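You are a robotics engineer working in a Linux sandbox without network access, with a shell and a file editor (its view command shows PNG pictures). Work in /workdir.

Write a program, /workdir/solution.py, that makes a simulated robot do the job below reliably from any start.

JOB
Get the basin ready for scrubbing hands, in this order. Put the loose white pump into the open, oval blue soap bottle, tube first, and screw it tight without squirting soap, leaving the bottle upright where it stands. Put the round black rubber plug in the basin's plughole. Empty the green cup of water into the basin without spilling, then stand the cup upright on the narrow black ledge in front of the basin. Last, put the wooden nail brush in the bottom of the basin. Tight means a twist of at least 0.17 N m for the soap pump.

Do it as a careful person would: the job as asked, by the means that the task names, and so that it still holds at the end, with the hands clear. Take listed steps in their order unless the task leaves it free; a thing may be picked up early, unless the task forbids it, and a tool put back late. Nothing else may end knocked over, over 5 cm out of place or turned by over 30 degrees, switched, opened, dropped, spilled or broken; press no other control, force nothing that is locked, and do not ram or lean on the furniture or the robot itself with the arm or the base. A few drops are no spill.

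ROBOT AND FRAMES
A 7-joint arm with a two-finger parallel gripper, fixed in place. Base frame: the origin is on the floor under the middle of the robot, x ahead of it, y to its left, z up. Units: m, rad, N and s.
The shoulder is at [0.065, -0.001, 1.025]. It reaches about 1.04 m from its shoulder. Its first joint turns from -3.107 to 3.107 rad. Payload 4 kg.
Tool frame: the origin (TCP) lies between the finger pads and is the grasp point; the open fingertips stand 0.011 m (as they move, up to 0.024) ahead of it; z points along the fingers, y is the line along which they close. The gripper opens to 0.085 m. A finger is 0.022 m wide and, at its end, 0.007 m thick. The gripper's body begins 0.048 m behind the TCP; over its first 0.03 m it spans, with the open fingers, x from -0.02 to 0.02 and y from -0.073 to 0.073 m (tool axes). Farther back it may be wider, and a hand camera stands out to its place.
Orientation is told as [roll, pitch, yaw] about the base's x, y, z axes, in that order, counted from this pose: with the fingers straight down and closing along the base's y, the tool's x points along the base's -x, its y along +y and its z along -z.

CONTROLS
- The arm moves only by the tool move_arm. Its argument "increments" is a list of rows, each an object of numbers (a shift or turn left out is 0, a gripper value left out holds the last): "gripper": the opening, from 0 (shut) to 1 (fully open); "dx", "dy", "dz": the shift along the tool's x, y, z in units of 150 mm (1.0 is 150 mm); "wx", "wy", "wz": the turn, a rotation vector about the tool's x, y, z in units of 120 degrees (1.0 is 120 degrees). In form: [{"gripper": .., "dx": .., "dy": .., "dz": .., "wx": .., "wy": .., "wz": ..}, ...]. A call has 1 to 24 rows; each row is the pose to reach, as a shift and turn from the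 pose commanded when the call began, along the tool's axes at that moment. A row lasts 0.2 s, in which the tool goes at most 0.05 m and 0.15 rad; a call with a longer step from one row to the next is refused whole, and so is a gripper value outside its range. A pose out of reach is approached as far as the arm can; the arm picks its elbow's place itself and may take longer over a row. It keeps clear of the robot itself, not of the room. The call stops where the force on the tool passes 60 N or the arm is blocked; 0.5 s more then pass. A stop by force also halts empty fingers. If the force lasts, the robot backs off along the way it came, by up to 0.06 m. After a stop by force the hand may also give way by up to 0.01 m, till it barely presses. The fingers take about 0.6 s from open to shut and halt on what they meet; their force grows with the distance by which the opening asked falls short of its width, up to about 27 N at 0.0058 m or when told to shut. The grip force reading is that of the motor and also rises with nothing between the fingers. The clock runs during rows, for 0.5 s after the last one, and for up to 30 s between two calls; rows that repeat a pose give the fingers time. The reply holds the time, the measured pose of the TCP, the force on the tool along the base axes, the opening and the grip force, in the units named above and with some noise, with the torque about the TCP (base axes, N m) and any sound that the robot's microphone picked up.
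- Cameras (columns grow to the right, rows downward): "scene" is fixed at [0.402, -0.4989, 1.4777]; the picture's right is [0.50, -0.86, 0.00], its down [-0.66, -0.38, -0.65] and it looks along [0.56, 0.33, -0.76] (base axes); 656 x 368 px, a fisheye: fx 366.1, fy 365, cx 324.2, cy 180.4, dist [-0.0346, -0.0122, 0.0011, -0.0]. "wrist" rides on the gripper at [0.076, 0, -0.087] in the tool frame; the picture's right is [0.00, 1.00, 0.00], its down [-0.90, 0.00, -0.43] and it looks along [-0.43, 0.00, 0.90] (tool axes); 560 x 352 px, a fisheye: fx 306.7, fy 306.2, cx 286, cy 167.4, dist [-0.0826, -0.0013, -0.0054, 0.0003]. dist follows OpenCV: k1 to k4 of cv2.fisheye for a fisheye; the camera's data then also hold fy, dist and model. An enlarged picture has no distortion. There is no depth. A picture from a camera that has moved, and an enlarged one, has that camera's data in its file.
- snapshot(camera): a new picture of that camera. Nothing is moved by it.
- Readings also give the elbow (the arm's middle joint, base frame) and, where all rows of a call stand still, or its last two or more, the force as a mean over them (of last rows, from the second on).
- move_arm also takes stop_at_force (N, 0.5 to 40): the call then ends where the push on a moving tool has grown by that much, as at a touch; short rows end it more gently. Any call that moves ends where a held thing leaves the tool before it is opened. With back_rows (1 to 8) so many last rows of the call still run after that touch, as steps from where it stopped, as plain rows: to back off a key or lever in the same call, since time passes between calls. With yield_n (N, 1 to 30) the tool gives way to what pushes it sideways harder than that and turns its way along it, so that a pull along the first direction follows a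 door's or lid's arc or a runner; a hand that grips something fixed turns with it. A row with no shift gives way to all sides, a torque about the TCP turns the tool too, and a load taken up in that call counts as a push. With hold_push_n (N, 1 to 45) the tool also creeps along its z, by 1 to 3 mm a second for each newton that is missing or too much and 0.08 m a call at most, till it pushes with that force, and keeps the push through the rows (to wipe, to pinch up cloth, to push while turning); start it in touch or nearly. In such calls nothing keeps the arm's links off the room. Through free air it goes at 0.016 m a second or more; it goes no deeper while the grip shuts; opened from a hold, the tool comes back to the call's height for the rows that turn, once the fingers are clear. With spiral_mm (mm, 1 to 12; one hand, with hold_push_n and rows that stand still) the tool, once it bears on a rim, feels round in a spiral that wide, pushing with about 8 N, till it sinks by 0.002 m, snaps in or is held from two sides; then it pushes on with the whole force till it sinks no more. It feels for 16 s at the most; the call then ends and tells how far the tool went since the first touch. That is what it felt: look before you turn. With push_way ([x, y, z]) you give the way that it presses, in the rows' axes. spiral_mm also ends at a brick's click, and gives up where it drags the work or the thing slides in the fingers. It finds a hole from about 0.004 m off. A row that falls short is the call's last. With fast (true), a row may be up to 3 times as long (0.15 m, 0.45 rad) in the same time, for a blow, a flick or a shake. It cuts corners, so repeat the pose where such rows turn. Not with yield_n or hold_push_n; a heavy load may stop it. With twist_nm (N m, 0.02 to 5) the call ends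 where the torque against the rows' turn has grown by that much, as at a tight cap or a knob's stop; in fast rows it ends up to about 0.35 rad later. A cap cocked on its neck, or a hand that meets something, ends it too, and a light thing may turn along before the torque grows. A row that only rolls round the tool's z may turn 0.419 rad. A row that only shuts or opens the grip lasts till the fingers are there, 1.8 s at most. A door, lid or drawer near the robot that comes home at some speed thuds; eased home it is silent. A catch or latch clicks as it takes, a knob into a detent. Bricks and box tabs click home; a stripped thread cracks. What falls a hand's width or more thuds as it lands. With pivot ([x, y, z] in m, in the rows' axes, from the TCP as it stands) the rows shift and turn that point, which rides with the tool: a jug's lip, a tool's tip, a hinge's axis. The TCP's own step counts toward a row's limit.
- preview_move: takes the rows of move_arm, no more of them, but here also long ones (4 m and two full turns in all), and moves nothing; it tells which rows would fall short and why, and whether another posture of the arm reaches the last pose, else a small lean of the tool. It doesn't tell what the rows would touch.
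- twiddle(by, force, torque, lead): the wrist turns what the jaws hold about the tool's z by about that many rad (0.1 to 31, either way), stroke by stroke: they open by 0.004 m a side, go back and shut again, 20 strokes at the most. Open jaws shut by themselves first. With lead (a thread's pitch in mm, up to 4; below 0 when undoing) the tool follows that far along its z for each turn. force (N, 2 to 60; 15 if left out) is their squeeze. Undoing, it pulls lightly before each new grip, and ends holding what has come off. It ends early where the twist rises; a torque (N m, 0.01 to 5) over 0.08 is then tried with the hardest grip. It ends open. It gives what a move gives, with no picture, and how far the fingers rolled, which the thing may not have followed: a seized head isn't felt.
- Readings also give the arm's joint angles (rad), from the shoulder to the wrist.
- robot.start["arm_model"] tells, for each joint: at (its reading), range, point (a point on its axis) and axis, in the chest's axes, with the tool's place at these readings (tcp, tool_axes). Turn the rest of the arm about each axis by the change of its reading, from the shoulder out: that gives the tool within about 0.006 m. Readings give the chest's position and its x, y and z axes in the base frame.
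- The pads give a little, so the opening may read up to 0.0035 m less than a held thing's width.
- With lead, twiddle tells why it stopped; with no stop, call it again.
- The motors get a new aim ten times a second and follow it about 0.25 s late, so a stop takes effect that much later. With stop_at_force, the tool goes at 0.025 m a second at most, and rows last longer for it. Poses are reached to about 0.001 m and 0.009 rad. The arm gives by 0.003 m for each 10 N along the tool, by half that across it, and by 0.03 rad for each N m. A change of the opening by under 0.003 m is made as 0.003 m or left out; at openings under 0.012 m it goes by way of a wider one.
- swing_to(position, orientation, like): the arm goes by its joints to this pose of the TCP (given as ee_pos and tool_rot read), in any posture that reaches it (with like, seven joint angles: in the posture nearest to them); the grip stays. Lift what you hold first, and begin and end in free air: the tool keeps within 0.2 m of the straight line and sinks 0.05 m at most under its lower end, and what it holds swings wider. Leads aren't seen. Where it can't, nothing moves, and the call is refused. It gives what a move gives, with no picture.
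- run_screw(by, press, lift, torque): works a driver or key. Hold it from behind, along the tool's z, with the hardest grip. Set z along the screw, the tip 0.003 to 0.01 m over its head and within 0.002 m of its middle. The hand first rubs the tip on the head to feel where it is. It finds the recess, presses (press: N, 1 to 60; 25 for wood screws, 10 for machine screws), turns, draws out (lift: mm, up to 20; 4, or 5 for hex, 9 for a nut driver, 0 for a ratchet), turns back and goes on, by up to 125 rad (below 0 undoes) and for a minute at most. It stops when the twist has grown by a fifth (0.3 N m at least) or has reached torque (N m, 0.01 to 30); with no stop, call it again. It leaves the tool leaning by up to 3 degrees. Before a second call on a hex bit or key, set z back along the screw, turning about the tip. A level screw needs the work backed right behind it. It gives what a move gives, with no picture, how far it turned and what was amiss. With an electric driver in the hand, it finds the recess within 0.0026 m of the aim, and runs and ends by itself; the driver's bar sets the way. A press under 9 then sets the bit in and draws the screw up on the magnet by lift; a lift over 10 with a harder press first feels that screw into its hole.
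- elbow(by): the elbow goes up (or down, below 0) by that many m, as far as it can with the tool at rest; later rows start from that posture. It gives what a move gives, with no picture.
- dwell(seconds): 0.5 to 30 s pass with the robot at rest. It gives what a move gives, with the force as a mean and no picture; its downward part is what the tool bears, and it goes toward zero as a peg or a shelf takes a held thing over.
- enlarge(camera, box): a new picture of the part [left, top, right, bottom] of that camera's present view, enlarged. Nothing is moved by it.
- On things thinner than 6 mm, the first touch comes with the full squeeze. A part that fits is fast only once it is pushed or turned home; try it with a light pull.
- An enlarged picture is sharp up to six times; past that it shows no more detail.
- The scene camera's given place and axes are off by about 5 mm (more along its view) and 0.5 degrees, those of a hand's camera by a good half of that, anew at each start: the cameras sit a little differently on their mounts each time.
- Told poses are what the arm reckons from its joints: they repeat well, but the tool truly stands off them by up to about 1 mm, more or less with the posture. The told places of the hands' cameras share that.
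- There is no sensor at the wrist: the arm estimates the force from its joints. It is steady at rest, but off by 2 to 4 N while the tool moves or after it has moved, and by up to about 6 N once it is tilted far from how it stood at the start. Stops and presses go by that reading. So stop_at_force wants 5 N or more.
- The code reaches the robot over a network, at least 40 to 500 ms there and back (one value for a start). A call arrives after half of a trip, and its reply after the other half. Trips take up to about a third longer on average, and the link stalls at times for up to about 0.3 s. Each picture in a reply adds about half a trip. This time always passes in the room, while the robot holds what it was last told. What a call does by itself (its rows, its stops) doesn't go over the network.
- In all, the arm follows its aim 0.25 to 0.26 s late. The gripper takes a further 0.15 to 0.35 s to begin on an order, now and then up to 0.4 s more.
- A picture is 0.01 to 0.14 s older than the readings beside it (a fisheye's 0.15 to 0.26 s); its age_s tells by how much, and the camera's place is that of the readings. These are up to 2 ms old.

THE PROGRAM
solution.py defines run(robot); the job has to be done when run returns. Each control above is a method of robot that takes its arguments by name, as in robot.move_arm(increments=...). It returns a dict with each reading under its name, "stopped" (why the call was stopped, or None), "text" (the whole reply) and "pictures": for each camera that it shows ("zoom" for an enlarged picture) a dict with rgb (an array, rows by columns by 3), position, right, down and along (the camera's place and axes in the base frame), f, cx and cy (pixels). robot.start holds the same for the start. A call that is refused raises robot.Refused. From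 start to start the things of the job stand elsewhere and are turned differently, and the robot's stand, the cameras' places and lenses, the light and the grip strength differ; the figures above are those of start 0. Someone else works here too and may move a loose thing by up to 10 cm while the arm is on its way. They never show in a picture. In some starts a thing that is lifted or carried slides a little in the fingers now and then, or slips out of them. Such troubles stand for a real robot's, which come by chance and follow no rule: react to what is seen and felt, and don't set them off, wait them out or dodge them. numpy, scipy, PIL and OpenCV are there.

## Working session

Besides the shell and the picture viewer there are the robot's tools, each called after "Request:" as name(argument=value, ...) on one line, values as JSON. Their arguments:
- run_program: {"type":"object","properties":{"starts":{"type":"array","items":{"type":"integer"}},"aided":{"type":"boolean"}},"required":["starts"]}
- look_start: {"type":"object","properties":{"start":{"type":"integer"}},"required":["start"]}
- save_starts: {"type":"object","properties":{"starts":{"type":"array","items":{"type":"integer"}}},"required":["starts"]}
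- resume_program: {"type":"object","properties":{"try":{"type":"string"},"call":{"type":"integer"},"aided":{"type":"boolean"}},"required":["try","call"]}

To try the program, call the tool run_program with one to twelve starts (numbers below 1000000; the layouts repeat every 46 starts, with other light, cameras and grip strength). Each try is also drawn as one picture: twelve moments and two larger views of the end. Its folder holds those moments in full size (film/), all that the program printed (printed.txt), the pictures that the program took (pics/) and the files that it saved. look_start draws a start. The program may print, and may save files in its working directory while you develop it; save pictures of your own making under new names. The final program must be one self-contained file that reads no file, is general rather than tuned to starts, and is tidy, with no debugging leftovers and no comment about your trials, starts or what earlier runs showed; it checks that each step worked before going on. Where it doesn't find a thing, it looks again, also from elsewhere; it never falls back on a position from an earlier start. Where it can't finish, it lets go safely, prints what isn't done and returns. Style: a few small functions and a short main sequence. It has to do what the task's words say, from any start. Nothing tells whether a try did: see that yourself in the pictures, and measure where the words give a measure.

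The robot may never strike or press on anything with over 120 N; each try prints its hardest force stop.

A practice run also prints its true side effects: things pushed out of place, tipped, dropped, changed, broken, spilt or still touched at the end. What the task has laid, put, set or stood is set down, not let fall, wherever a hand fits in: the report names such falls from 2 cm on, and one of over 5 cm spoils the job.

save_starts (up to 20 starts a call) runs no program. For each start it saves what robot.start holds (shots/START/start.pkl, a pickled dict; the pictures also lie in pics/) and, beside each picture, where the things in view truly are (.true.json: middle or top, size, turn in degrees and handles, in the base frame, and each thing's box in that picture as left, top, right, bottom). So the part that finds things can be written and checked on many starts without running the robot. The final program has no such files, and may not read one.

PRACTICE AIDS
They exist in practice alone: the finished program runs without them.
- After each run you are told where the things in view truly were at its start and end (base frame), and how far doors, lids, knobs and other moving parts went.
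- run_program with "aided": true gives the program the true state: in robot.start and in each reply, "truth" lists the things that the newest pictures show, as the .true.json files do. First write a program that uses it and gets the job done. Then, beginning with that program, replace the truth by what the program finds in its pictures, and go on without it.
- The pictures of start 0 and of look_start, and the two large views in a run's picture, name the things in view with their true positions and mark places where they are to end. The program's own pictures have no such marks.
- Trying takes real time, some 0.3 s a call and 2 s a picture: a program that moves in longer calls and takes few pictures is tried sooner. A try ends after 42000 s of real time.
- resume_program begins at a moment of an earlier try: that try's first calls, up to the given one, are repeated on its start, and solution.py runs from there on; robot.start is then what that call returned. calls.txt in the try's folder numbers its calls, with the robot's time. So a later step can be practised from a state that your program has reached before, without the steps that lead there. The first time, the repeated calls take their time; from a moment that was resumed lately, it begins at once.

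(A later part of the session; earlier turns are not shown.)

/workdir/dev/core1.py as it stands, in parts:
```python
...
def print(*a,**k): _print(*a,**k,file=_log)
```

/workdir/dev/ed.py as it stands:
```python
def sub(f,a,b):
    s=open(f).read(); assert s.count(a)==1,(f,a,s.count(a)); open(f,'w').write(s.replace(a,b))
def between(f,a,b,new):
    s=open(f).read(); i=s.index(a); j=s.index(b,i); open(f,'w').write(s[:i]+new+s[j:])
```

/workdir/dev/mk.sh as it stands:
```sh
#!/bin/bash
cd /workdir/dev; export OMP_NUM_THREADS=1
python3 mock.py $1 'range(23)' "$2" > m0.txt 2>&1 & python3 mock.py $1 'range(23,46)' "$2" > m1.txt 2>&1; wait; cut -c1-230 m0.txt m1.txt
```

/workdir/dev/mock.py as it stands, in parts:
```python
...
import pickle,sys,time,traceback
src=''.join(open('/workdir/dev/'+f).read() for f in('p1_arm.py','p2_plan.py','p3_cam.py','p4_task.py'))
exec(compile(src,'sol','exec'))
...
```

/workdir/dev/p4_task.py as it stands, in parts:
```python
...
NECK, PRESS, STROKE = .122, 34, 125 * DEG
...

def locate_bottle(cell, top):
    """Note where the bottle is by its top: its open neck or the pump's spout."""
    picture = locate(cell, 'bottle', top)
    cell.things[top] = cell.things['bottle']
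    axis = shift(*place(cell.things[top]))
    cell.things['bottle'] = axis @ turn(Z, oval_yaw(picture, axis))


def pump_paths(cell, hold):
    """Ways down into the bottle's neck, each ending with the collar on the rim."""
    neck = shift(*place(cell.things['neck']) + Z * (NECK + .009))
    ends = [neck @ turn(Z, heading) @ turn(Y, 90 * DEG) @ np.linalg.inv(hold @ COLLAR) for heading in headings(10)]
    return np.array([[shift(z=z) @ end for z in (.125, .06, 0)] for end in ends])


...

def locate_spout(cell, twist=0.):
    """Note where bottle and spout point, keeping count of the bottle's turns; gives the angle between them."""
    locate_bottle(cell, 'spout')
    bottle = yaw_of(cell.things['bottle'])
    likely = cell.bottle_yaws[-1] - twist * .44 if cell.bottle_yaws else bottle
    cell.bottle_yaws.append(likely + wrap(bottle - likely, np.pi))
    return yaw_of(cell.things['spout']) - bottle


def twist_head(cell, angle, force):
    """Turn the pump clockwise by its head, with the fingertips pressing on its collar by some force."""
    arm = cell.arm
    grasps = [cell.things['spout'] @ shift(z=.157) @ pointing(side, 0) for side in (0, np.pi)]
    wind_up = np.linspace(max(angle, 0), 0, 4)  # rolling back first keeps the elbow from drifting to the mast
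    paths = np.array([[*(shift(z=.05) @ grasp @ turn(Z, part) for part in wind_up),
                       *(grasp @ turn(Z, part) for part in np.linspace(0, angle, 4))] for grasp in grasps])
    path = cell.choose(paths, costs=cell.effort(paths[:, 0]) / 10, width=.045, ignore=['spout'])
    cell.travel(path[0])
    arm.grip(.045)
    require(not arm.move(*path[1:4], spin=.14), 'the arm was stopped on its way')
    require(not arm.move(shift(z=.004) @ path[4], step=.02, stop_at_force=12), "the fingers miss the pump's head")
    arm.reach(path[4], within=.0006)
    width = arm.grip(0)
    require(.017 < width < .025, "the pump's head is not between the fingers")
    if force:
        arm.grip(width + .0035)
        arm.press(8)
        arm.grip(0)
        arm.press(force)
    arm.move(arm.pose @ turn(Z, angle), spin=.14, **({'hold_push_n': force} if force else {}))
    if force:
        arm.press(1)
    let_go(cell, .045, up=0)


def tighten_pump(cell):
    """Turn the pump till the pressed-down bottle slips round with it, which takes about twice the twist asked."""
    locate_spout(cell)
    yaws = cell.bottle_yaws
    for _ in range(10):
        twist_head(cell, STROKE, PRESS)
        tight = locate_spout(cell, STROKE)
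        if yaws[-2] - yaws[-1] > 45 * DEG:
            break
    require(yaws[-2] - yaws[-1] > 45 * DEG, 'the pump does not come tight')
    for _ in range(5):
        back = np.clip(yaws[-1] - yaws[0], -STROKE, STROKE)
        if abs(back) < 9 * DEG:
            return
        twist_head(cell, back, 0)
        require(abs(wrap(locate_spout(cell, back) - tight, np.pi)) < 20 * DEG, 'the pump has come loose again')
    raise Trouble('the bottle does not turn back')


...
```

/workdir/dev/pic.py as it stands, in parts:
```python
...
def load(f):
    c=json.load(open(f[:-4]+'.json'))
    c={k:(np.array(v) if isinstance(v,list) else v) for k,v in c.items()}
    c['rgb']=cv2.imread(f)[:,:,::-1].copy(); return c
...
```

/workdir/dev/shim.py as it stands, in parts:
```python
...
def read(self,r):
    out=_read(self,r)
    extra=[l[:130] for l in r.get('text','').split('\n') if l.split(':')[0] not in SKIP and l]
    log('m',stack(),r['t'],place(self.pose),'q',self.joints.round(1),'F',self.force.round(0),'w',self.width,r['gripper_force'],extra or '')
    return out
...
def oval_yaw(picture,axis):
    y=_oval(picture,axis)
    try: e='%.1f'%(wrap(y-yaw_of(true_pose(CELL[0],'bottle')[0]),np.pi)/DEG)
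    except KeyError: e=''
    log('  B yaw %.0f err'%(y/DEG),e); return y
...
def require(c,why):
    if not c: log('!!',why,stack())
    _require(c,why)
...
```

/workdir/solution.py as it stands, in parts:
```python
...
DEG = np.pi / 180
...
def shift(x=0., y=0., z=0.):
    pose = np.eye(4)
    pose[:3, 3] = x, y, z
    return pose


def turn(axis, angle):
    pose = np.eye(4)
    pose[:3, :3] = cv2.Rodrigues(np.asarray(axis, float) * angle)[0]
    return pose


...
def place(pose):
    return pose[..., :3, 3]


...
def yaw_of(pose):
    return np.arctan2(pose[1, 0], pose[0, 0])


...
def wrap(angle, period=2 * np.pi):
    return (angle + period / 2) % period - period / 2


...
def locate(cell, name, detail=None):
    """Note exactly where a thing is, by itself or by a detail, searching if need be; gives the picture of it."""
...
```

```bash
cd /workdir/dev; cat > e.py <<'EOF'
from ed import *
s=open('p4_task.py').read()
a=s.index('def locate_bottle'); b=s.index('def pump_paths')
s=s[:a]+'''def locate_bottle(cell, top, twist=0.):
    """Note where the bottle is by its top, the open neck or the pump's spout, and keep count of the bottle's turns;
    gives the angle between the two."""
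    picture = locate(cell, 'bottle', top)
    cell.things[top] = cell.things['bottle']
    axis = shift(*place(cell.things[top]))
    yaw = oval_yaw(picture, axis)
    cell.things['bottle'] = axis @ turn(Z, yaw)
    likely = cell.bottle_yaws[-1] - twist * .44 if cell.bottle_yaws else yaw
    cell.bottle_yaws.append(likely + wrap(yaw - likely, np.pi))
    return yaw_of(cell.things[top]) - yaw


'''+s[b:]
a=s.index('def locate_spout'); b=s.index('def twist_head')
s=s[:a]+s[b:]
s=s.replace("    locate_spout(cell)\n","    locate_bottle(cell, 'spout')\n").replace("locate_spout(cell, STROKE)","locate_bottle(cell, 'spout', STROKE)")
s=s.replace("""        require(abs(wrap(locate_spout(cell, back) - tight, np.pi)) < 20 * DEG, 'the pump has come loose again')
""","""        slack = wrap(locate_bottle(cell, 'spout', back) - tight, np.pi)
        require(abs(slack) < 20 * DEG, 'the pump has come loose again')
""")
open('p4_task.py','w').write(s)
EOF
python3 e.py; grep -n "locate_spout" p*.py mock.py shim.py | grep -v p4_076; ./mk.sh 3 '[0]' | tail -5; ./fin.sh; python3 -m pyflakes ../solution.py 2>&1 | head -3; cp ../solution.py final_095.py; diff final_088.py final_095.py
```

```text
0 of 23 time 29
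0 of 23 time 27
1213 solution.py
python3.13: No module named pyflakes
866,867c866,868
< def locate_bottle(cell, top):
<     """Note where the bottle is by its top: its open neck or the pump's spout."""
---
> def locate_bottle(cell, top, twist=0.):
>     """Note where the bottle is by its top, the open neck or the pump's spout, and keep count of the bottle's turns;
>     gives the angle between the two."""
871c872,876
<     cell.things['bottle'] = axis @ turn(Z, oval_yaw(picture, axis))
---
>     yaw = oval_yaw(picture, axis)
>     cell.things['bottle'] = axis @ turn(Z, yaw)
>     likely = cell.bottle_yaws[-1] - twist * .44 if cell.bottle_yaws else yaw
>     cell.bottle_yaws.append(likely + wrap(yaw - likely, np.pi))
>     return yaw_of(cell.things[top]) - yaw
902c907
<     if stir < .0007 and (mark < .6 or abs(tip) < .001):
---
>     if stir < .0007 and mark > .42 and abs(tip) < (.001 if mark > .6 else .0025):
914c919,920
<     """Whether the collar has come down over the neck: a little below the rim it is then no bluer than above it."""
---
>     """Whether the collar has come down over the neck: a little below the rim it is then no bluer than above it.
>     Farther down, the blue neck has to show in front of the pump."""
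919,920c925,928
<     blue = tint(picture.lay_out(front, (11, 8), .0005)[0], BLUE)
<     return blue[:, -5:].mean() - blue[:, :5].mean() < .2
---
>     blue = tint(picture.lay_out(front, (30, 8), .0005)[0], BLUE).mean(0)
>     above, below, neck = blue[19:24].mean(), blue[37:42].mean(), blue[51:].mean()
>     require(neck - above > .17, 'the tube has gone down beside the bottle')
>     return below - above < .2
970,978d977
< def locate_spout(cell, twist=0.):
<     """Note where bottle and spout point, keeping count of the bottle's turns; gives the angle between them."""
<     locate_bottle(cell, 'spout')
<     bottle = yaw_of(cell.things['bottle'])
<     likely = cell.bottle_yaws[-1] - twist * .44 if cell.bottle_yaws else bottle
<     cell.bottle_yaws.append(likely + wrap(bottle - likely, np.pi))
<     return yaw_of(cell.things['spout']) - bottle
< 
< 
1007c1006
<     locate_spout(cell)
---
>     locate_bottle(cell, 'spout')
1011c1010
<         tight = locate_spout(cell, STROKE)
---
>         tight = locate_bottle(cell, 'spout', STROKE)
1020c1019,1020
<         require(abs(wrap(locate_spout(cell, back) - tight, np.pi)) < 20 * DEG, 'the pump has come loose again')
---
>         slack = wrap(locate_bottle(cell, 'spout', back) - tight, np.pi)
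>         require(abs(slack) < 20 * DEG, 'the pump has come loose again')
1193c1193
<     for _ in range(4):
---
>     for _ in range(6):
```

Request:
run_program(starts=[1066,1067,1068,1069,1070,1071,1072,1073,1074,1075,1076,1077])

```text
start 1066: the program ran to its end; ended at 535 s after 279 calls; force stops 0; side effects: none; picture: runs/095_start1066/film.png
truly, at the start (base frame, m): blue soap bottle middle [0.254, 0.405, 0.805], turned -51.0 degrees; rubber basin plug middle [0.382, 0.256, 0.763], turned 143.0 degrees; plughole top [0.419, 0.585, 0.772], turned -45.0 degrees; plastic cup middle [0.436, 0.115, 0.794], turned -37.0 degrees; white basin middle [0.421, 0.591, 0.808], turned -45.0 degrees; basin ledge top [0.249, 0.419, 0.744], turned -45.0 degrees; nail brush middle [0.17, 0.499, 0.761], turned -34.0 degrees; basin top [0.421, 0.591, 0.78], turned -45.0 degrees
truly, at the end (base frame, m): blue soap bottle middle [0.252, 0.409, 0.805], turned -53.0 degrees; rubber basin plug middle [0.419, 0.585, 0.791], turned 101.0 degrees; plughole top [0.419, 0.585, 0.772], turned -45.0 degrees; plastic cup middle [0.39, 0.279, 0.794], turned 152.0 degrees; white basin middle [0.421, 0.591, 0.808], turned -45.0 degrees; basin ledge top [0.249, 0.419, 0.744], turned -45.0 degrees; nail brush middle [0.446, 0.527, 0.798], turned -162.0 degrees; basin top [0.421, 0.591, 0.78], turned -45.0 degrees; soap pump head middle [0.249, 0.401, 0.895], slid to -0.0 (shut 0.0, open 0.011); soap pump middle [0.252, 0.409, 0.813], turned -21.0 degrees; tap knob middle [0.497, 0.661, 1.034], turned to 0.0 degrees (shut 0.0, open 90.0)
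truly, parts that move: tap knob turns from 0 (shut) to 90 (open) degrees: 0 at the start, 0 to 0 on the way, 0 at the end; soap pump head slides from 0 (shut) to 11 (open) mm: -0 at the start, -0 to 0.8 on the way, -0 at the end; spare pump head slides from 0 (shut) to 11 (open) mm: -0 at the start, -0 to -0 on the way, -0 at the end

start 1067: the program ran to its end; ended at 543 s after 272 calls; force stops 0; side effects: none; picture: runs/095_start1067/film.png
truly, at the start (base frame, m): blue soap bottle middle [0.289, 0.37, 0.805], turned -51.0 degrees; rubber basin plug middle [0.416, 0.209, 0.763], turned -164.0 degrees; plughole top [0.454, 0.55, 0.772], turned -45.0 degrees; plastic cup middle [0.56, 0.135, 0.794], turned 143.0 degrees; white basin middle [0.457, 0.556, 0.808], turned -45.0 degrees; basin ledge top [0.284, 0.383, 0.744], turned -45.0 degrees; nail brush middle [0.155, 0.562, 0.761], turned 58.0 degrees; basin top [0.457, 0.556, 0.78], turned -45.0 degrees; soap pump middle [0.335, 0.356, 0.758], turned 26.0 degrees
truly, at the end (base frame, m): blue soap bottle middle [0.283, 0.384, 0.805], turned -52.0 degrees; rubber basin plug middle [0.455, 0.549, 0.791], turned 117.0 degrees; plughole top [0.454, 0.55, 0.772], turned -45.0 degrees; plastic cup middle [0.429, 0.247, 0.794], turned -56.0 degrees; white basin middle [0.457, 0.556, 0.808], turned -45.0 degrees; basin ledge top [0.284, 0.383, 0.744], turned -45.0 degrees; nail brush middle [0.511, 0.525, 0.798], turned 62.0 degrees; basin top [0.457, 0.556, 0.78], turned -45.0 degrees; soap pump head middle [0.28, 0.376, 0.895], slid to -0.0 (shut 0.0, open 0.011); soap pump middle [0.283, 0.384, 0.813], turned -21.0 degrees; tap knob middle [0.532, 0.626, 1.034], turned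 to 0.0 degrees (shut 0.0, open 90.0)
truly, parts that move: tap knob turns from 0 (shut) to 90 (open) degrees: 0 at the start, 0 to 0 on the way, 0 at the end; soap pump head slides from 0 (shut) to 11 (open) mm: -0 at the start, -0 to 0.7 on the way, -0 at the end; spare pump head slides from 0 (shut) to 11 (open) mm: -0 at the start, -0 to -0 on the way, -0 at the end

start 1068: the program ran to its end; ended at 598 s after 270 calls; force stops 0; side effects: none; picture: runs/095_start1068/film.png
truly, at the start (base frame, m): blue soap bottle middle [0.289, 0.37, 0.805], turned -51.0 degrees; rubber basin plug middle [0.436, 0.265, 0.763], turned 87.0 degrees; plughole top [0.454, 0.55, 0.772], turned -45.0 degrees; plastic cup middle [0.521, -0.016, 0.794], turned -26.0 degrees; white basin middle [0.457, 0.556, 0.808], turned -45.0 degrees; basin ledge top [0.284, 0.383, 0.744], turned -45.0 degrees; nail brush middle [0.143, 0.564, 0.761], turned 118.0 degrees; basin top [0.457, 0.556, 0.78], turned -45.0 degrees; soap pump middle [0.335, 0.356, 0.758], turned 26.0 degrees; soap pump head middle [0.364, 0.278, 0.755], slid to -0.0 (shut 0.0, open 0.011)
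truly, at the end (base frame, m): blue soap bottle middle [0.3, 0.38, 0.805], turned -52.0 degrees; rubber basin plug middle [0.454, 0.55, 0.791], turned 103.0 degrees; plughole top [0.454, 0.55, 0.772], turned -45.0 degrees; plastic cup middle [0.426, 0.241, 0.794], turned -170.0 degrees; white basin middle [0.457, 0.556, 0.808], turned -45.0 degrees; basin ledge top [0.284, 0.383, 0.744], turned -45.0 degrees; nail brush middle [0.5, 0.512, 0.798], turned 77.0 degrees; basin top [0.457, 0.556, 0.78], turned -45.0 degrees; soap pump head middle [0.293, 0.376, 0.895], slid to -0.0 (shut 0.0, open 0.011); soap pump middle [0.3, 0.38, 0.813], turned -64.0 degrees; tap knob middle [0.532, 0.626, 1.034], turned to 0.0 degrees (shut 0.0, open 90.0)
truly, parts that move: soap pump head slides from 0 (shut) to 11 (open) mm: -0 at the start, -0 to 0.7 on the way, -0 at the end; tap knob turns from 0 (shut) to 90 (open) degrees: 0 at the start, 0 to 0 on the way, 0 at the end; spare pump head slides from 0 (shut) to 11 (open) mm: -0 at the start, -0 to -0 on the way, -0 at the end; top vanity unit drawer slides from 0 (shut) to 415 (open) mm: 0 at the start, 0 to 0 on the way, 0 at the end

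start 1069: the program ran to its end; ended at 487 s after 267 calls; force stops 0; side effects: none; picture: runs/095_start1069/film.png
truly, at the start (base frame, m): blue soap bottle middle [0.289, 0.299, 0.805], turned -51.0 degrees; rubber basin plug middle [0.454, 0.208, 0.763], turned 68.0 degrees; plughole top [0.454, 0.479, 0.772], turned -45.0 degrees; plastic cup middle [0.51, -0.051, 0.794], turned 67.0 degrees; white basin middle [0.457, 0.485, 0.808], turned -45.0 degrees; basin ledge top [0.284, 0.313, 0.744], turned -45.0 degrees; nail brush middle [0.13, 0.446, 0.761], turned 84.0 degrees; basin top [0.457, 0.485, 0.78], turned -45.0 degrees; soap pump head middle [0.364, 0.208, 0.755], slid to -0.0 (shut 0.0, open 0.011); soap pump middle [0.335, 0.285, 0.758], turned 26.0 degrees; tap knob middle [0.532, 0.555, 1.034], turned to 0.0 degrees (shut 0.0, open 90.0)
truly, at the end (base frame, m): blue soap bottle middle [0.273, 0.303, 0.805], turned -52.0 degrees; rubber basin plug middle [0.455, 0.479, 0.791], turned 101.0 degrees; plughole top [0.454, 0.479, 0.772], turned -45.0 degrees; plastic cup middle [0.424, 0.174, 0.794], turned 112.0 degrees; white basin middle [0.457, 0.485, 0.808], turned -45.0 degrees; nail brush middle [0.399, 0.511, 0.798], turned 76.0 degrees; basin top [0.457, 0.485, 0.78], turned -45.0 degrees; soap pump head middle [0.27, 0.295, 0.895], slid to -0.0 (shut 0.0, open 0.011); soap pump middle [0.273, 0.303, 0.813], turned -21.0 degrees; tap knob middle [0.532, 0.555, 1.034], turned to 0.0 degrees (shut 0.0, open 90.0)
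truly, parts that move: soap pump head slides from 0 (shut) to 11 (open) mm: -0 at the start, -0 to 0.7 on the way, -0 at the end; tap knob turns from 0 (shut) to 90 (open) degrees: 0 at the start, 0 to 0 on the way, 0 at the end; spare pump head slides from 0 (shut) to 11 (open) mm: -0 at the start, -0 to -0 on the way, -0 at the end

start 1070: the program ran to its end; ended at 494 s after 270 calls; force stops 0; side effects: none; picture: runs/095_start1070/film.png
truly, at the start (base frame, m): blue soap bottle middle [0.289, 0.37, 0.805], turned -51.0 degrees; rubber basin plug middle [0.384, 0.236, 0.763], turned -152.0 degrees; plughole top [0.454, 0.55, 0.772], turned -45.0 degrees; plastic cup middle [0.423, 0.079, 0.794], turned -152.0 degrees; white basin middle [0.457, 0.556, 0.808], turned -45.0 degrees; nail brush middle [0.136, 0.523, 0.761], turned 107.0 degrees; basin top [0.457, 0.556, 0.78], turned -45.0 degrees
truly, at the end (base frame, m): blue soap bottle middle [0.297, 0.366, 0.805], turned -54.0 degrees; rubber basin plug middle [0.454, 0.55, 0.791], turned 101.0 degrees; plughole top [0.454, 0.55, 0.772], turned -45.0 degrees; plastic cup middle [0.384, 0.278, 0.794], turned -152.0 degrees; white basin middle [0.457, 0.556, 0.808], turned -45.0 degrees; basin ledge top [0.284, 0.383, 0.744], turned -45.0 degrees; nail brush middle [0.396, 0.582, 0.798], turned 69.0 degrees; basin top [0.457, 0.556, 0.78], turned -45.0 degrees; soap pump head middle [0.294, 0.358, 0.895], slid to -0.0 (shut 0.0, open 0.011); soap pump middle [0.297, 0.366, 0.813], turned -24.0 degrees; tap knob middle [0.532, 0.626, 1.034], turned to 0.0 degrees (shut 0.0, open 90.0)
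truly, parts that move: tap knob turns from 0 (shut) to 90 (open) degrees: 0 at the start, 0 to 0 on the way, 0 at the end; soap pump head slides from 0 (shut) to 11 (open) mm: -0 at the start, -0 to 0.8 on the way, -0 at the end; spare pump head slides from 0 (shut) to 11 (open) mm: -0 at the start, -0 to -0 on the way, -0 at the end

start 1071: the program ran to its end; ended at 774 s after 321 calls; force stops 0; side effects: none; picture: runs/095_start1071/film.png
truly, at the start (base frame, m): blue soap bottle middle [0.254, 0.335, 0.805], turned -51.0 degrees; rubber basin plug middle [0.377, 0.221, 0.763], turned 24.0 degrees; plughole top [0.419, 0.514, 0.772], turned -45.0 degrees; plastic cup middle [0.629, 0.1, 0.794], turned 86.0 degrees; white basin middle [0.421, 0.521, 0.808], turned -45.0 degrees; basin ledge top [0.249, 0.348, 0.744], turned -45.0 degrees; nail brush middle [0.126, 0.537, 0.761], turned 124.0 degrees; basin top [0.421, 0.521, 0.78], turned -45.0 degrees; spare pump head middle [0.688, -0.092, 0.895], slid to -0.0 (shut 0.0, open 0.011); spare pump middle [0.693, -0.085, 0.813], turned -37.0 degrees; soap pump head middle [0.328, 0.243, 0.755], slid to -0.0 (shut 0.0, open 0.011)
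truly, at the end (base frame, m): blue soap bottle middle [0.25, 0.329, 0.805], turned -52.0 degrees; rubber basin plug middle [0.419, 0.514, 0.791], turned 8.0 degrees; plughole top [0.419, 0.514, 0.772], turned -45.0 degrees; plastic cup middle [0.389, 0.203, 0.794], turned -94.0 degrees; white basin middle [0.421, 0.521, 0.808], turned -45.0 degrees; nail brush middle [0.423, 0.476, 0.797], turned 168.0 degrees; basin top [0.421, 0.521, 0.78], turned -45.0 degrees; soap pump head middle [0.244, 0.323, 0.895], slid to -0.0 (shut 0.0, open 0.011); soap pump middle [0.25, 0.329, 0.813], turned -51.0 degrees; tap knob middle [0.497, 0.591, 1.034], turned to 0.0 degrees (shut 0.0, open 90.0)
truly, parts that move: spare pump head slides from 0 (shut) to 11 (open) mm: -0 at the start, -0 to -0 on the way, -0 at the end; soap pump head slides from 0 (shut) to 11 (open) mm: -0 at the start, -0 to 0.6 on the way, -0 at the end; tap knob turns from 0 (shut) to 90 (open) degrees: 0 at the start, 0 to 0 on the way, 0 at the end; lotion pump head slides from 0 (shut) to 11 (open) mm: -0 at the start, -0 to -0 on the way, -0 at the end

start 1072: the program ran to its end; ended at 517 s after 265 calls; force stops 0; side effects: none; picture: runs/095_start1072/film.png
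truly, at the start (base frame, m): blue soap bottle middle [0.254, 0.335, 0.805], turned -51.0 degrees; rubber basin plug middle [0.462, 0.21, 0.763], turned -19.0 degrees; plughole top [0.419, 0.514, 0.772], turned -45.0 degrees; plastic cup middle [0.633, 0.06, 0.794], turned 19.0 degrees; white basin middle [0.421, 0.521, 0.808], turned -45.0 degrees; basin ledge top [0.249, 0.348, 0.744], turned -45.0 degrees; nail brush middle [0.129, 0.547, 0.761], turned -72.0 degrees; basin top [0.421, 0.521, 0.78], turned -45.0 degrees; soap pump middle [0.299, 0.32, 0.758], turned 26.0 degrees; tap knob middle [0.497, 0.591, 1.034], turned to 0.0 degrees (shut 0.0, open 90.0); soap pump head middle [0.328, 0.243, 0.755], slid to -0.0 (shut 0.0, open 0.011)
truly, at the end (base frame, m): blue soap bottle middle [0.251, 0.332, 0.805], turned -52.0 degrees; rubber basin plug middle [0.419, 0.514, 0.791], turned -60.0 degrees; plughole top [0.419, 0.514, 0.772], turned -45.0 degrees; plastic cup middle [0.39, 0.206, 0.794], turned -161.0 degrees; white basin middle [0.421, 0.521, 0.808], turned -45.0 degrees; basin ledge top [0.249, 0.348, 0.744], turned -45.0 degrees; nail brush middle [0.483, 0.49, 0.798], turned -127.0 degrees; basin top [0.421, 0.521, 0.78], turned -45.0 degrees; soap pump head middle [0.248, 0.324, 0.895], slid to -0.0 (shut 0.0, open 0.011); soap pump middle [0.251, 0.332, 0.813], turned -21.0 degrees; tap knob middle [0.497, 0.591, 1.034], turned to 0.0 degrees (shut 0.0, open 90.0)
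truly, parts that move: tap knob turns from 0 (shut) to 90 (open) degrees: 0 at the start, 0 to 0 on the way, 0 at the end; soap pump head slides from 0 (shut) to 11 (open) mm: -0 at the start, -0 to 0.7 on the way, -0 at the end; spare pump head slides from 0 (shut) to 11 (open) mm: -0 at the start, -0 to -0 on the way, -0 at the end; lotion pump head slides from 0 (shut) to 11 (open) mm: -0 at the start, -0 to -0 on the way, -0 at the end

start 1073: the program ran to its end; ended at 676 s after 344 calls; force stops 0; side effects: none; picture: runs/095_start1073/film.png
truly, at the start (base frame, m): blue soap bottle middle [0.254, 0.335, 0.805], turned -51.0 degrees; rubber basin plug middle [0.364, 0.224, 0.763], turned -77.0 degrees; plughole top [0.419, 0.514, 0.772], turned -45.0 degrees; plastic cup middle [0.321, -0.003, 0.794], turned -51.0 degrees; white basin middle [0.421, 0.521, 0.808], turned -45.0 degrees; nail brush middle [0.177, 0.427, 0.761], turned -146.0 degrees; basin top [0.421, 0.521, 0.78], turned -45.0 degrees; tap knob middle [0.497, 0.591, 1.034], turned to 0.0 degrees (shut 0.0, open 90.0); soap pump head middle [0.328, 0.243, 0.755], slid to -0.0 (shut 0.0, open 0.011); soap pump middle [0.299, 0.32, 0.758], turned 26.0 degrees
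truly, at the end (base frame, m): blue soap bottle middle [0.257, 0.329, 0.805], turned -54.0 degrees; rubber basin plug middle [0.419, 0.514, 0.791], turned -90.0 degrees; plughole top [0.419, 0.514, 0.772], turned -45.0 degrees; plastic cup middle [0.366, 0.23, 0.794], turned 173.0 degrees; white basin middle [0.421, 0.521, 0.808], turned -45.0 degrees; nail brush middle [0.378, 0.571, 0.798], turned -160.0 degrees; basin top [0.421, 0.521, 0.78], turned -45.0 degrees; soap pump head middle [0.25, 0.324, 0.895], slid to -0.0 (shut 0.0, open 0.011); soap pump middle [0.257, 0.329, 0.813], turned -53.0 degrees; tap knob middle [0.497, 0.591, 1.034], turned to 0.0 degrees (shut 0.0, open 90.0)
truly, parts that move: tap knob turns from 0 (shut) to 90 (open) degrees: 0 at the start, 0 to 0 on the way, 0 at the end; soap pump head slides from 0 (shut) to 11 (open) mm: -0 at the start, -0 to 0.6 on the way, -0 at the end; spare pump head slides from 0 (shut) to 11 (open) mm: -0 at the start, -0 to -0 on the way, -0 at the end
insert_pump: the pump has slid too far in the fingers

start 1074: the program ran to its end; ended at 570 s after 285 calls; force stops 0; side effects: none; picture: runs/095_start1074/film.png
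truly, at the start (base frame, m): blue soap bottle middle [0.36, 0.37, 0.805], turned -51.0 degrees; rubber basin plug middle [0.464, 0.245, 0.763], turned 143.0 degrees; plughole top [0.525, 0.549, 0.772], turned -45.0 degrees; plastic cup middle [0.581, -0.065, 0.794], turned 120.0 degrees; white basin middle [0.528, 0.556, 0.808], turned -45.0 degrees; nail brush middle [0.269, 0.51, 0.761], turned -78.0 degrees; basin top [0.528, 0.556, 0.78], turned -45.0 degrees; soap pump head middle [0.434, 0.278, 0.755], slid to -0.0 (shut 0.0, open 0.011); soap pump middle [0.406, 0.356, 0.758], turned 26.0 degrees
truly, at the end (base frame, m): blue soap bottle middle [0.361, 0.379, 0.805], turned -54.0 degrees; rubber basin plug middle [0.525, 0.549, 0.791], turned 101.0 degrees; plughole top [0.525, 0.549, 0.772], turned -45.0 degrees; plastic cup middle [0.478, 0.261, 0.794], turned 165.0 degrees; white basin middle [0.528, 0.556, 0.808], turned -45.0 degrees; nail brush middle [0.571, 0.508, 0.798], turned -125.0 degrees; basin top [0.528, 0.556, 0.78], turned -45.0 degrees; soap pump head middle [0.359, 0.387, 0.895], slid to -0.0 (shut 0.0, open 0.011); soap pump middle [0.361, 0.379, 0.813], turned -172.0 degrees; tap knob middle [0.603, 0.626, 1.034], turned to 0.0 degrees (shut 0.0, open 90.0)
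truly, parts that move: soap pump head slides from 0 (shut) to 11 (open) mm: -0 at the start, -0 to 0.8 on the way, -0 at the end; tap knob turns from 0 (shut) to 90 (open) degrees: 0 at the start, 0 to 0 on the way, 0 at the end; spare pump head slides from 0 (shut) to 11 (open) mm: -0 at the start, -0 to -0 on the way, -0 at the end

start 1075: the program ran to its end; ended at 467 s after 262 calls; force stops 0; side effects: none; picture: runs/095_start1075/film.png
truly, at the start (base frame, m): blue soap bottle middle [0.289, 0.299, 0.805], turned -51.0 degrees; rubber basin plug middle [0.446, 0.206, 0.763], turned 83.0 degrees; plughole top [0.454, 0.479, 0.772], turned -45.0 degrees; plastic cup middle [0.49, 0.053, 0.794], turned 69.0 degrees; white basin middle [0.457, 0.485, 0.808], turned -45.0 degrees; basin ledge top [0.284, 0.313, 0.744], turned -45.0 degrees; nail brush middle [0.199, 0.418, 0.761], turned -66.0 degrees; basin top [0.457, 0.485, 0.78], turned -45.0 degrees; tap knob middle [0.532, 0.555, 1.034], turned to 0.0 degrees (shut 0.0, open 90.0); soap pump middle [0.335, 0.285, 0.758], turned 26.0 degrees; soap pump head middle [0.364, 0.208, 0.755], slid to -0.0 (shut 0.0, open 0.011)
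truly, at the end (base frame, m): blue soap bottle middle [0.286, 0.311, 0.805], turned -51.0 degrees; rubber basin plug middle [0.455, 0.479, 0.791], turned 90.0 degrees; plughole top [0.454, 0.479, 0.772], turned -45.0 degrees; plastic cup middle [0.427, 0.169, 0.794], turned 99.0 degrees; white basin middle [0.457, 0.485, 0.808], turned -45.0 degrees; basin ledge top [0.284, 0.313, 0.744], turned -45.0 degrees; nail brush middle [0.391, 0.515, 0.798], turned -131.0 degrees; basin top [0.457, 0.485, 0.78], turned -45.0 degrees; soap pump head middle [0.279, 0.306, 0.895], slid to -0.0 (shut 0.0, open 0.011); soap pump middle [0.286, 0.311, 0.813], turned -49.0 degrees; tap knob middle [0.532, 0.555, 1.034], turned to 0.0 degrees (shut 0.0, open 90.0)
truly, parts that move: tap knob turns from 0 (shut) to 90 (open) degrees: 0 at the start, 0 to 0 on the way, 0 at the end; soap pump head slides from 0 (shut) to 11 (open) mm: -0 at the start, -0 to 0.7 on the way, -0 at the end; spare pump head slides from 0 (shut) to 11 (open) mm: -0 at the start, -0 to -0 on the way, -0 at the end

start 1076: the program ran to its end; ended at 889 s after 398 calls; force stops 0; side effects: none; picture: runs/095_start1076/film.png
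truly, at the start (base frame, m): blue soap bottle middle [0.254, 0.405, 0.805], turned -51.0 degrees; rubber basin plug middle [0.421, 0.336, 0.763], turned -178.0 degrees; plughole top [0.419, 0.585, 0.772], turned -45.0 degrees; plastic cup middle [0.586, 0.154, 0.794], turned -85.0 degrees; white basin middle [0.421, 0.591, 0.808], turned -45.0 degrees; basin ledge top [0.249, 0.419, 0.744], turned -45.0 degrees; nail brush middle [0.084, 0.583, 0.761], turned -112.0 degrees; basin top [0.421, 0.591, 0.78], turned -45.0 degrees
truly, at the end (base frame, m): blue soap bottle middle [0.24, 0.414, 0.805], turned -52.0 degrees; rubber basin plug middle [0.419, 0.585, 0.791], turned 174.0 degrees; plughole top [0.419, 0.585, 0.772], turned -45.0 degrees; plastic cup middle [0.39, 0.278, 0.794], turned 80.0 degrees; white basin middle [0.421, 0.591, 0.808], turned -45.0 degrees; basin ledge top [0.249, 0.419, 0.744], turned -45.0 degrees; nail brush middle [0.365, 0.619, 0.798], turned -101.0 degrees; basin top [0.421, 0.591, 0.78], turned -45.0 degrees; soap pump head middle [0.237, 0.406, 0.895], slid to -0.0 (shut 0.0, open 0.011); soap pump middle [0.24, 0.414, 0.813], turned -22.0 degrees
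truly, parts that move: tap knob turns from 0 (shut) to 90 (open) degrees: 0 at the start, 0 to 0 on the way, 0 at the end; soap pump head slides from 0 (shut) to 11 (open) mm: -0 at the start, -0 to 0.7 on the way, -0 at the end; spare pump head slides from 0 (shut) to 11 (open) mm: -0 at the start, -0 to -0 on the way, -0 at the end
insert_pump: the collar does not go over the neck

start 1077: the program ran to its end; ended at 527 s after 281 calls; force stops 0; side effects: none; picture: runs/095_start1077/film.png
truly, at the start (base frame, m): blue soap bottle middle [0.325, 0.405, 0.805], turned -51.0 degrees; rubber basin plug middle [0.421, 0.282, 0.763], turned -137.0 degrees; plughole top [0.49, 0.585, 0.772], turned -45.0 degrees; plastic cup middle [0.612, 0.156, 0.794], turned 29.0 degrees; white basin middle [0.492, 0.591, 0.808], turned -45.0 degrees; basin ledge top [0.32, 0.419, 0.744], turned -45.0 degrees; nail brush middle [0.205, 0.477, 0.761], turned 149.0 degrees; basin top [0.492, 0.591, 0.78], turned -45.0 degrees
truly, at the end (base frame, m): blue soap bottle middle [0.327, 0.404, 0.805], turned -54.0 degrees; rubber basin plug middle [0.49, 0.585, 0.791], turned 90.0 degrees; plughole top [0.49, 0.585, 0.772], turned -45.0 degrees; plastic cup middle [0.462, 0.277, 0.794], turned 58.0 degrees; white basin middle [0.492, 0.591, 0.808], turned -45.0 degrees; nail brush middle [0.446, 0.602, 0.797], turned 103.0 degrees; basin top [0.492, 0.591, 0.78], turned -45.0 degrees; soap pump head middle [0.326, 0.412, 0.895], slid to -0.0 (shut 0.0, open 0.011); soap pump middle [0.327, 0.404, 0.813], turned -174.0 degrees; tap knob middle [0.568, 0.661, 1.034], turned to 0.0 degrees (shut 0.0, open 90.0)
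truly, parts that move: tap knob turns from 0 (shut) to 90 (open) degrees: 0 at the start, 0 to 0 on the way, 0 at the end; soap pump head slides from 0 (shut) to 11 (open) mm: -0 at the start, -0 to 0.6 on the way, -0 at the end; spare pump head slides from 0 (shut) to 11 (open) mm: -0 at the start, -0 to -0 on the way, -0 at the end
```

```bash
cd /workdir; python3 - <<'EOF'
import cv2,glob,numpy as np
ims=[]
for d in sorted(glob.glob('runs/095_*')):
    i=cv2.resize(cv2.imread(d+'/film.png')[600:,640:],(560,350)); cv2.putText(i,d[-4:],(5,340),0,.7,(0,0,255),2); ims.append(i)
cv2.imwrite('dev/o.png',np.vstack([np.hstack(ims[k:k+3]) for k in range(0,12,3)]))
EOF
cmp solution.py dev/final_095.py && cmp solution.py runs/095_start1077/solution.py && echo same; grep -nE "log\(|zz|truth|open\(|pickle|trial|start [0-9]" solution.py; grep -n "^import\|^from\|print(" solution.py
```

```text
same
6:from collections import namedtuple
7:from contextlib import suppress
8:from itertools import product
10:import cv2
11:import numpy as np
12:from scipy.spatial.transform import Rotation, Slerp
1200:            print(f'{step.__name__}: {trouble}')
1210:            print('Not done:', '; '.join(aim for *_, aim in STEPS[done:]))
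```

View /workdir/dev/o.png

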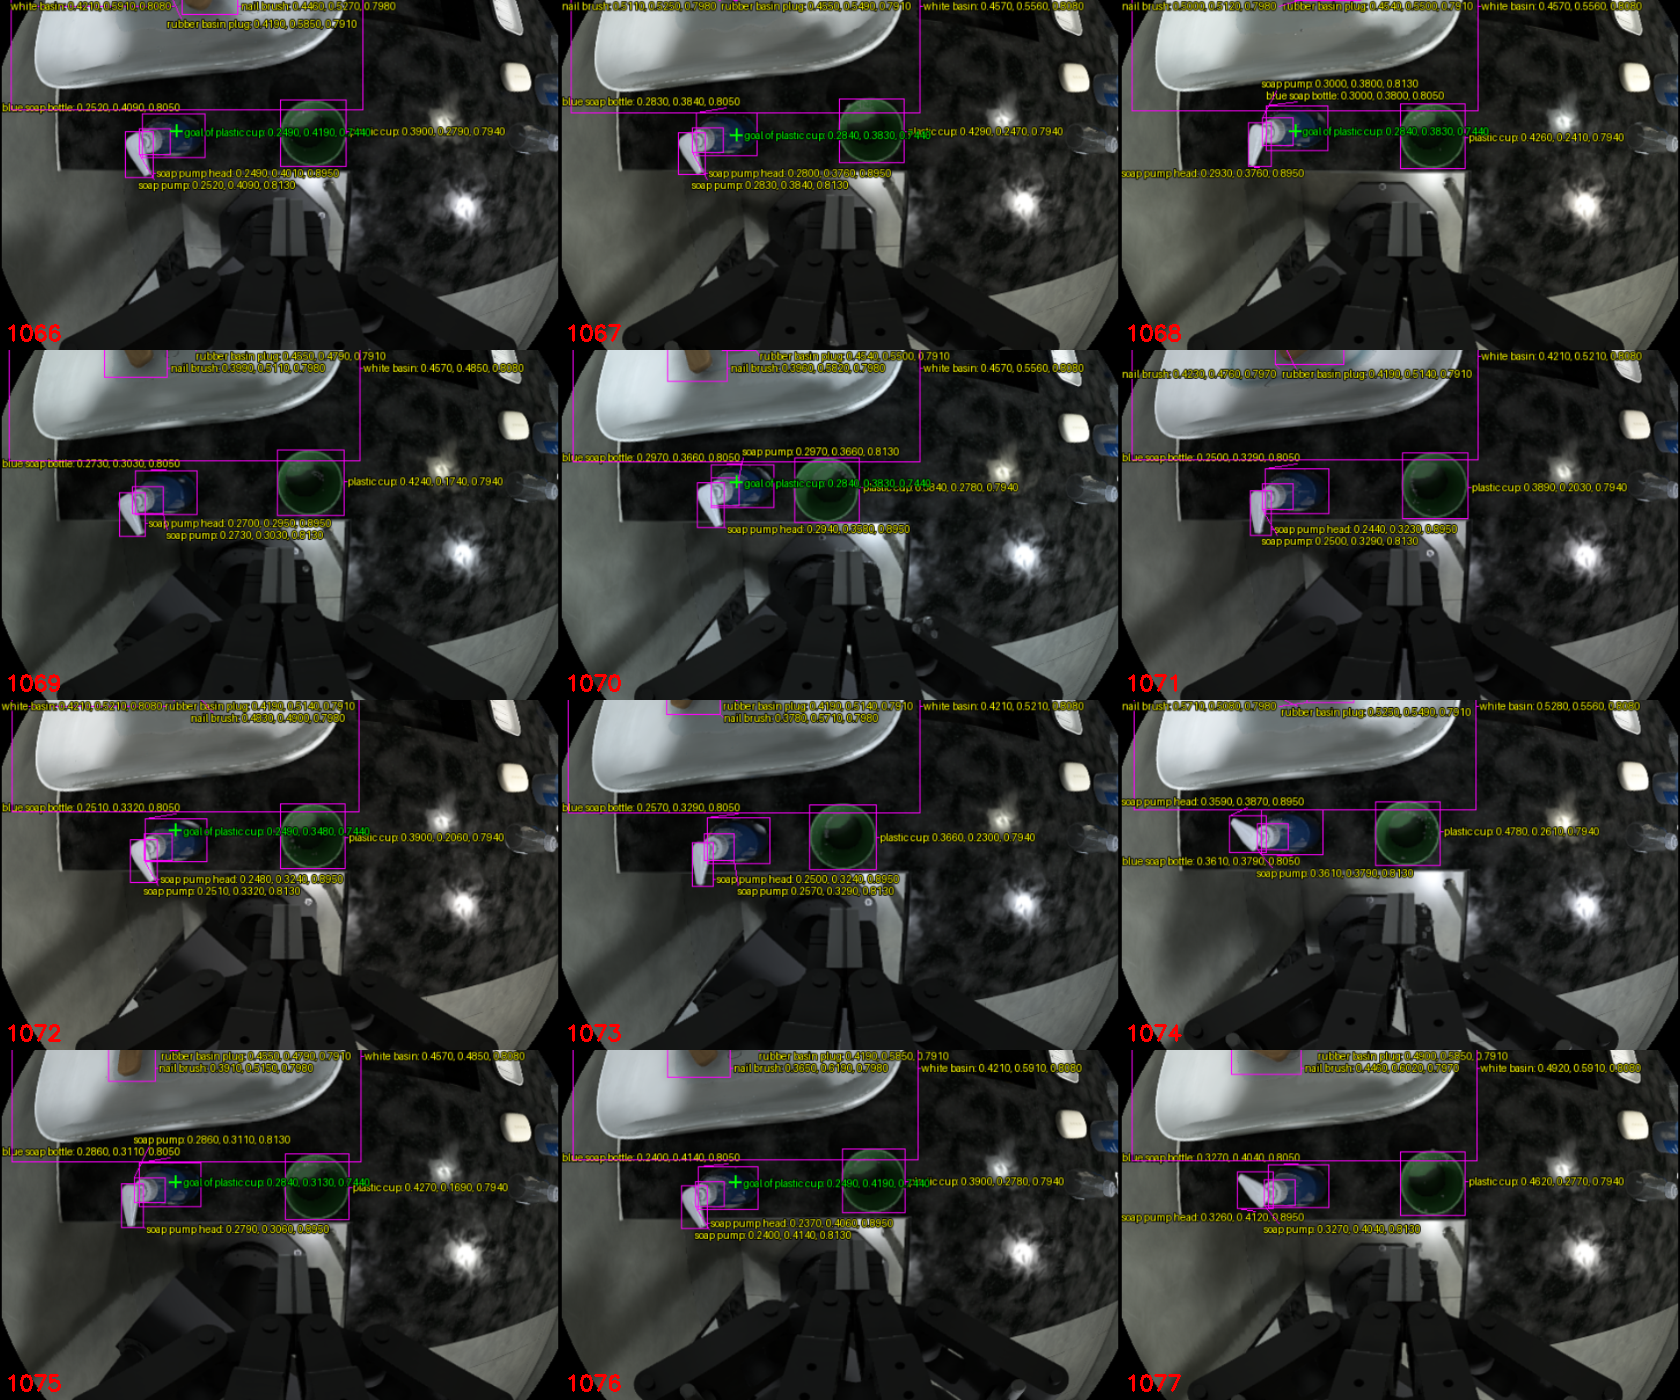

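```bash
cd /workdir; python3 - <<'EOF'
import json,glob,collections
c=collections.Counter()
for f in glob.glob('shots/*/pics/*.true.json'):
    j=json.load(open(f)); j=j.get('things',j) if isinstance(j,dict) else j
    for t in j:
        if 'ledge' in t['name']: c[str(t.get('size'))]+=1; last=t
print(c,last)
EOF
grep -n "def ledge_paths" -A4 solution.py
```

```text
Counter({'[0.5, 0.11]': 148}) {'name': 'basin ledge', 'top': [0.249, 0.419, 0.744], 'size': [0.5, 0.11], 'yaw': -45.0}
1091:def ledge_paths(hold):
1092-    spots = [shift(x, -.245, TOP) @ turn(Z, heading) for x in (.11, .14, .17, .2) for heading in headings(15)]
1093-    return np.array([[shift(z=CARRY) @ end, shift(z=.08) @ end, *approach(end)] for end in spots @ np.linalg.inv(hold)])
1094-
1095-
```

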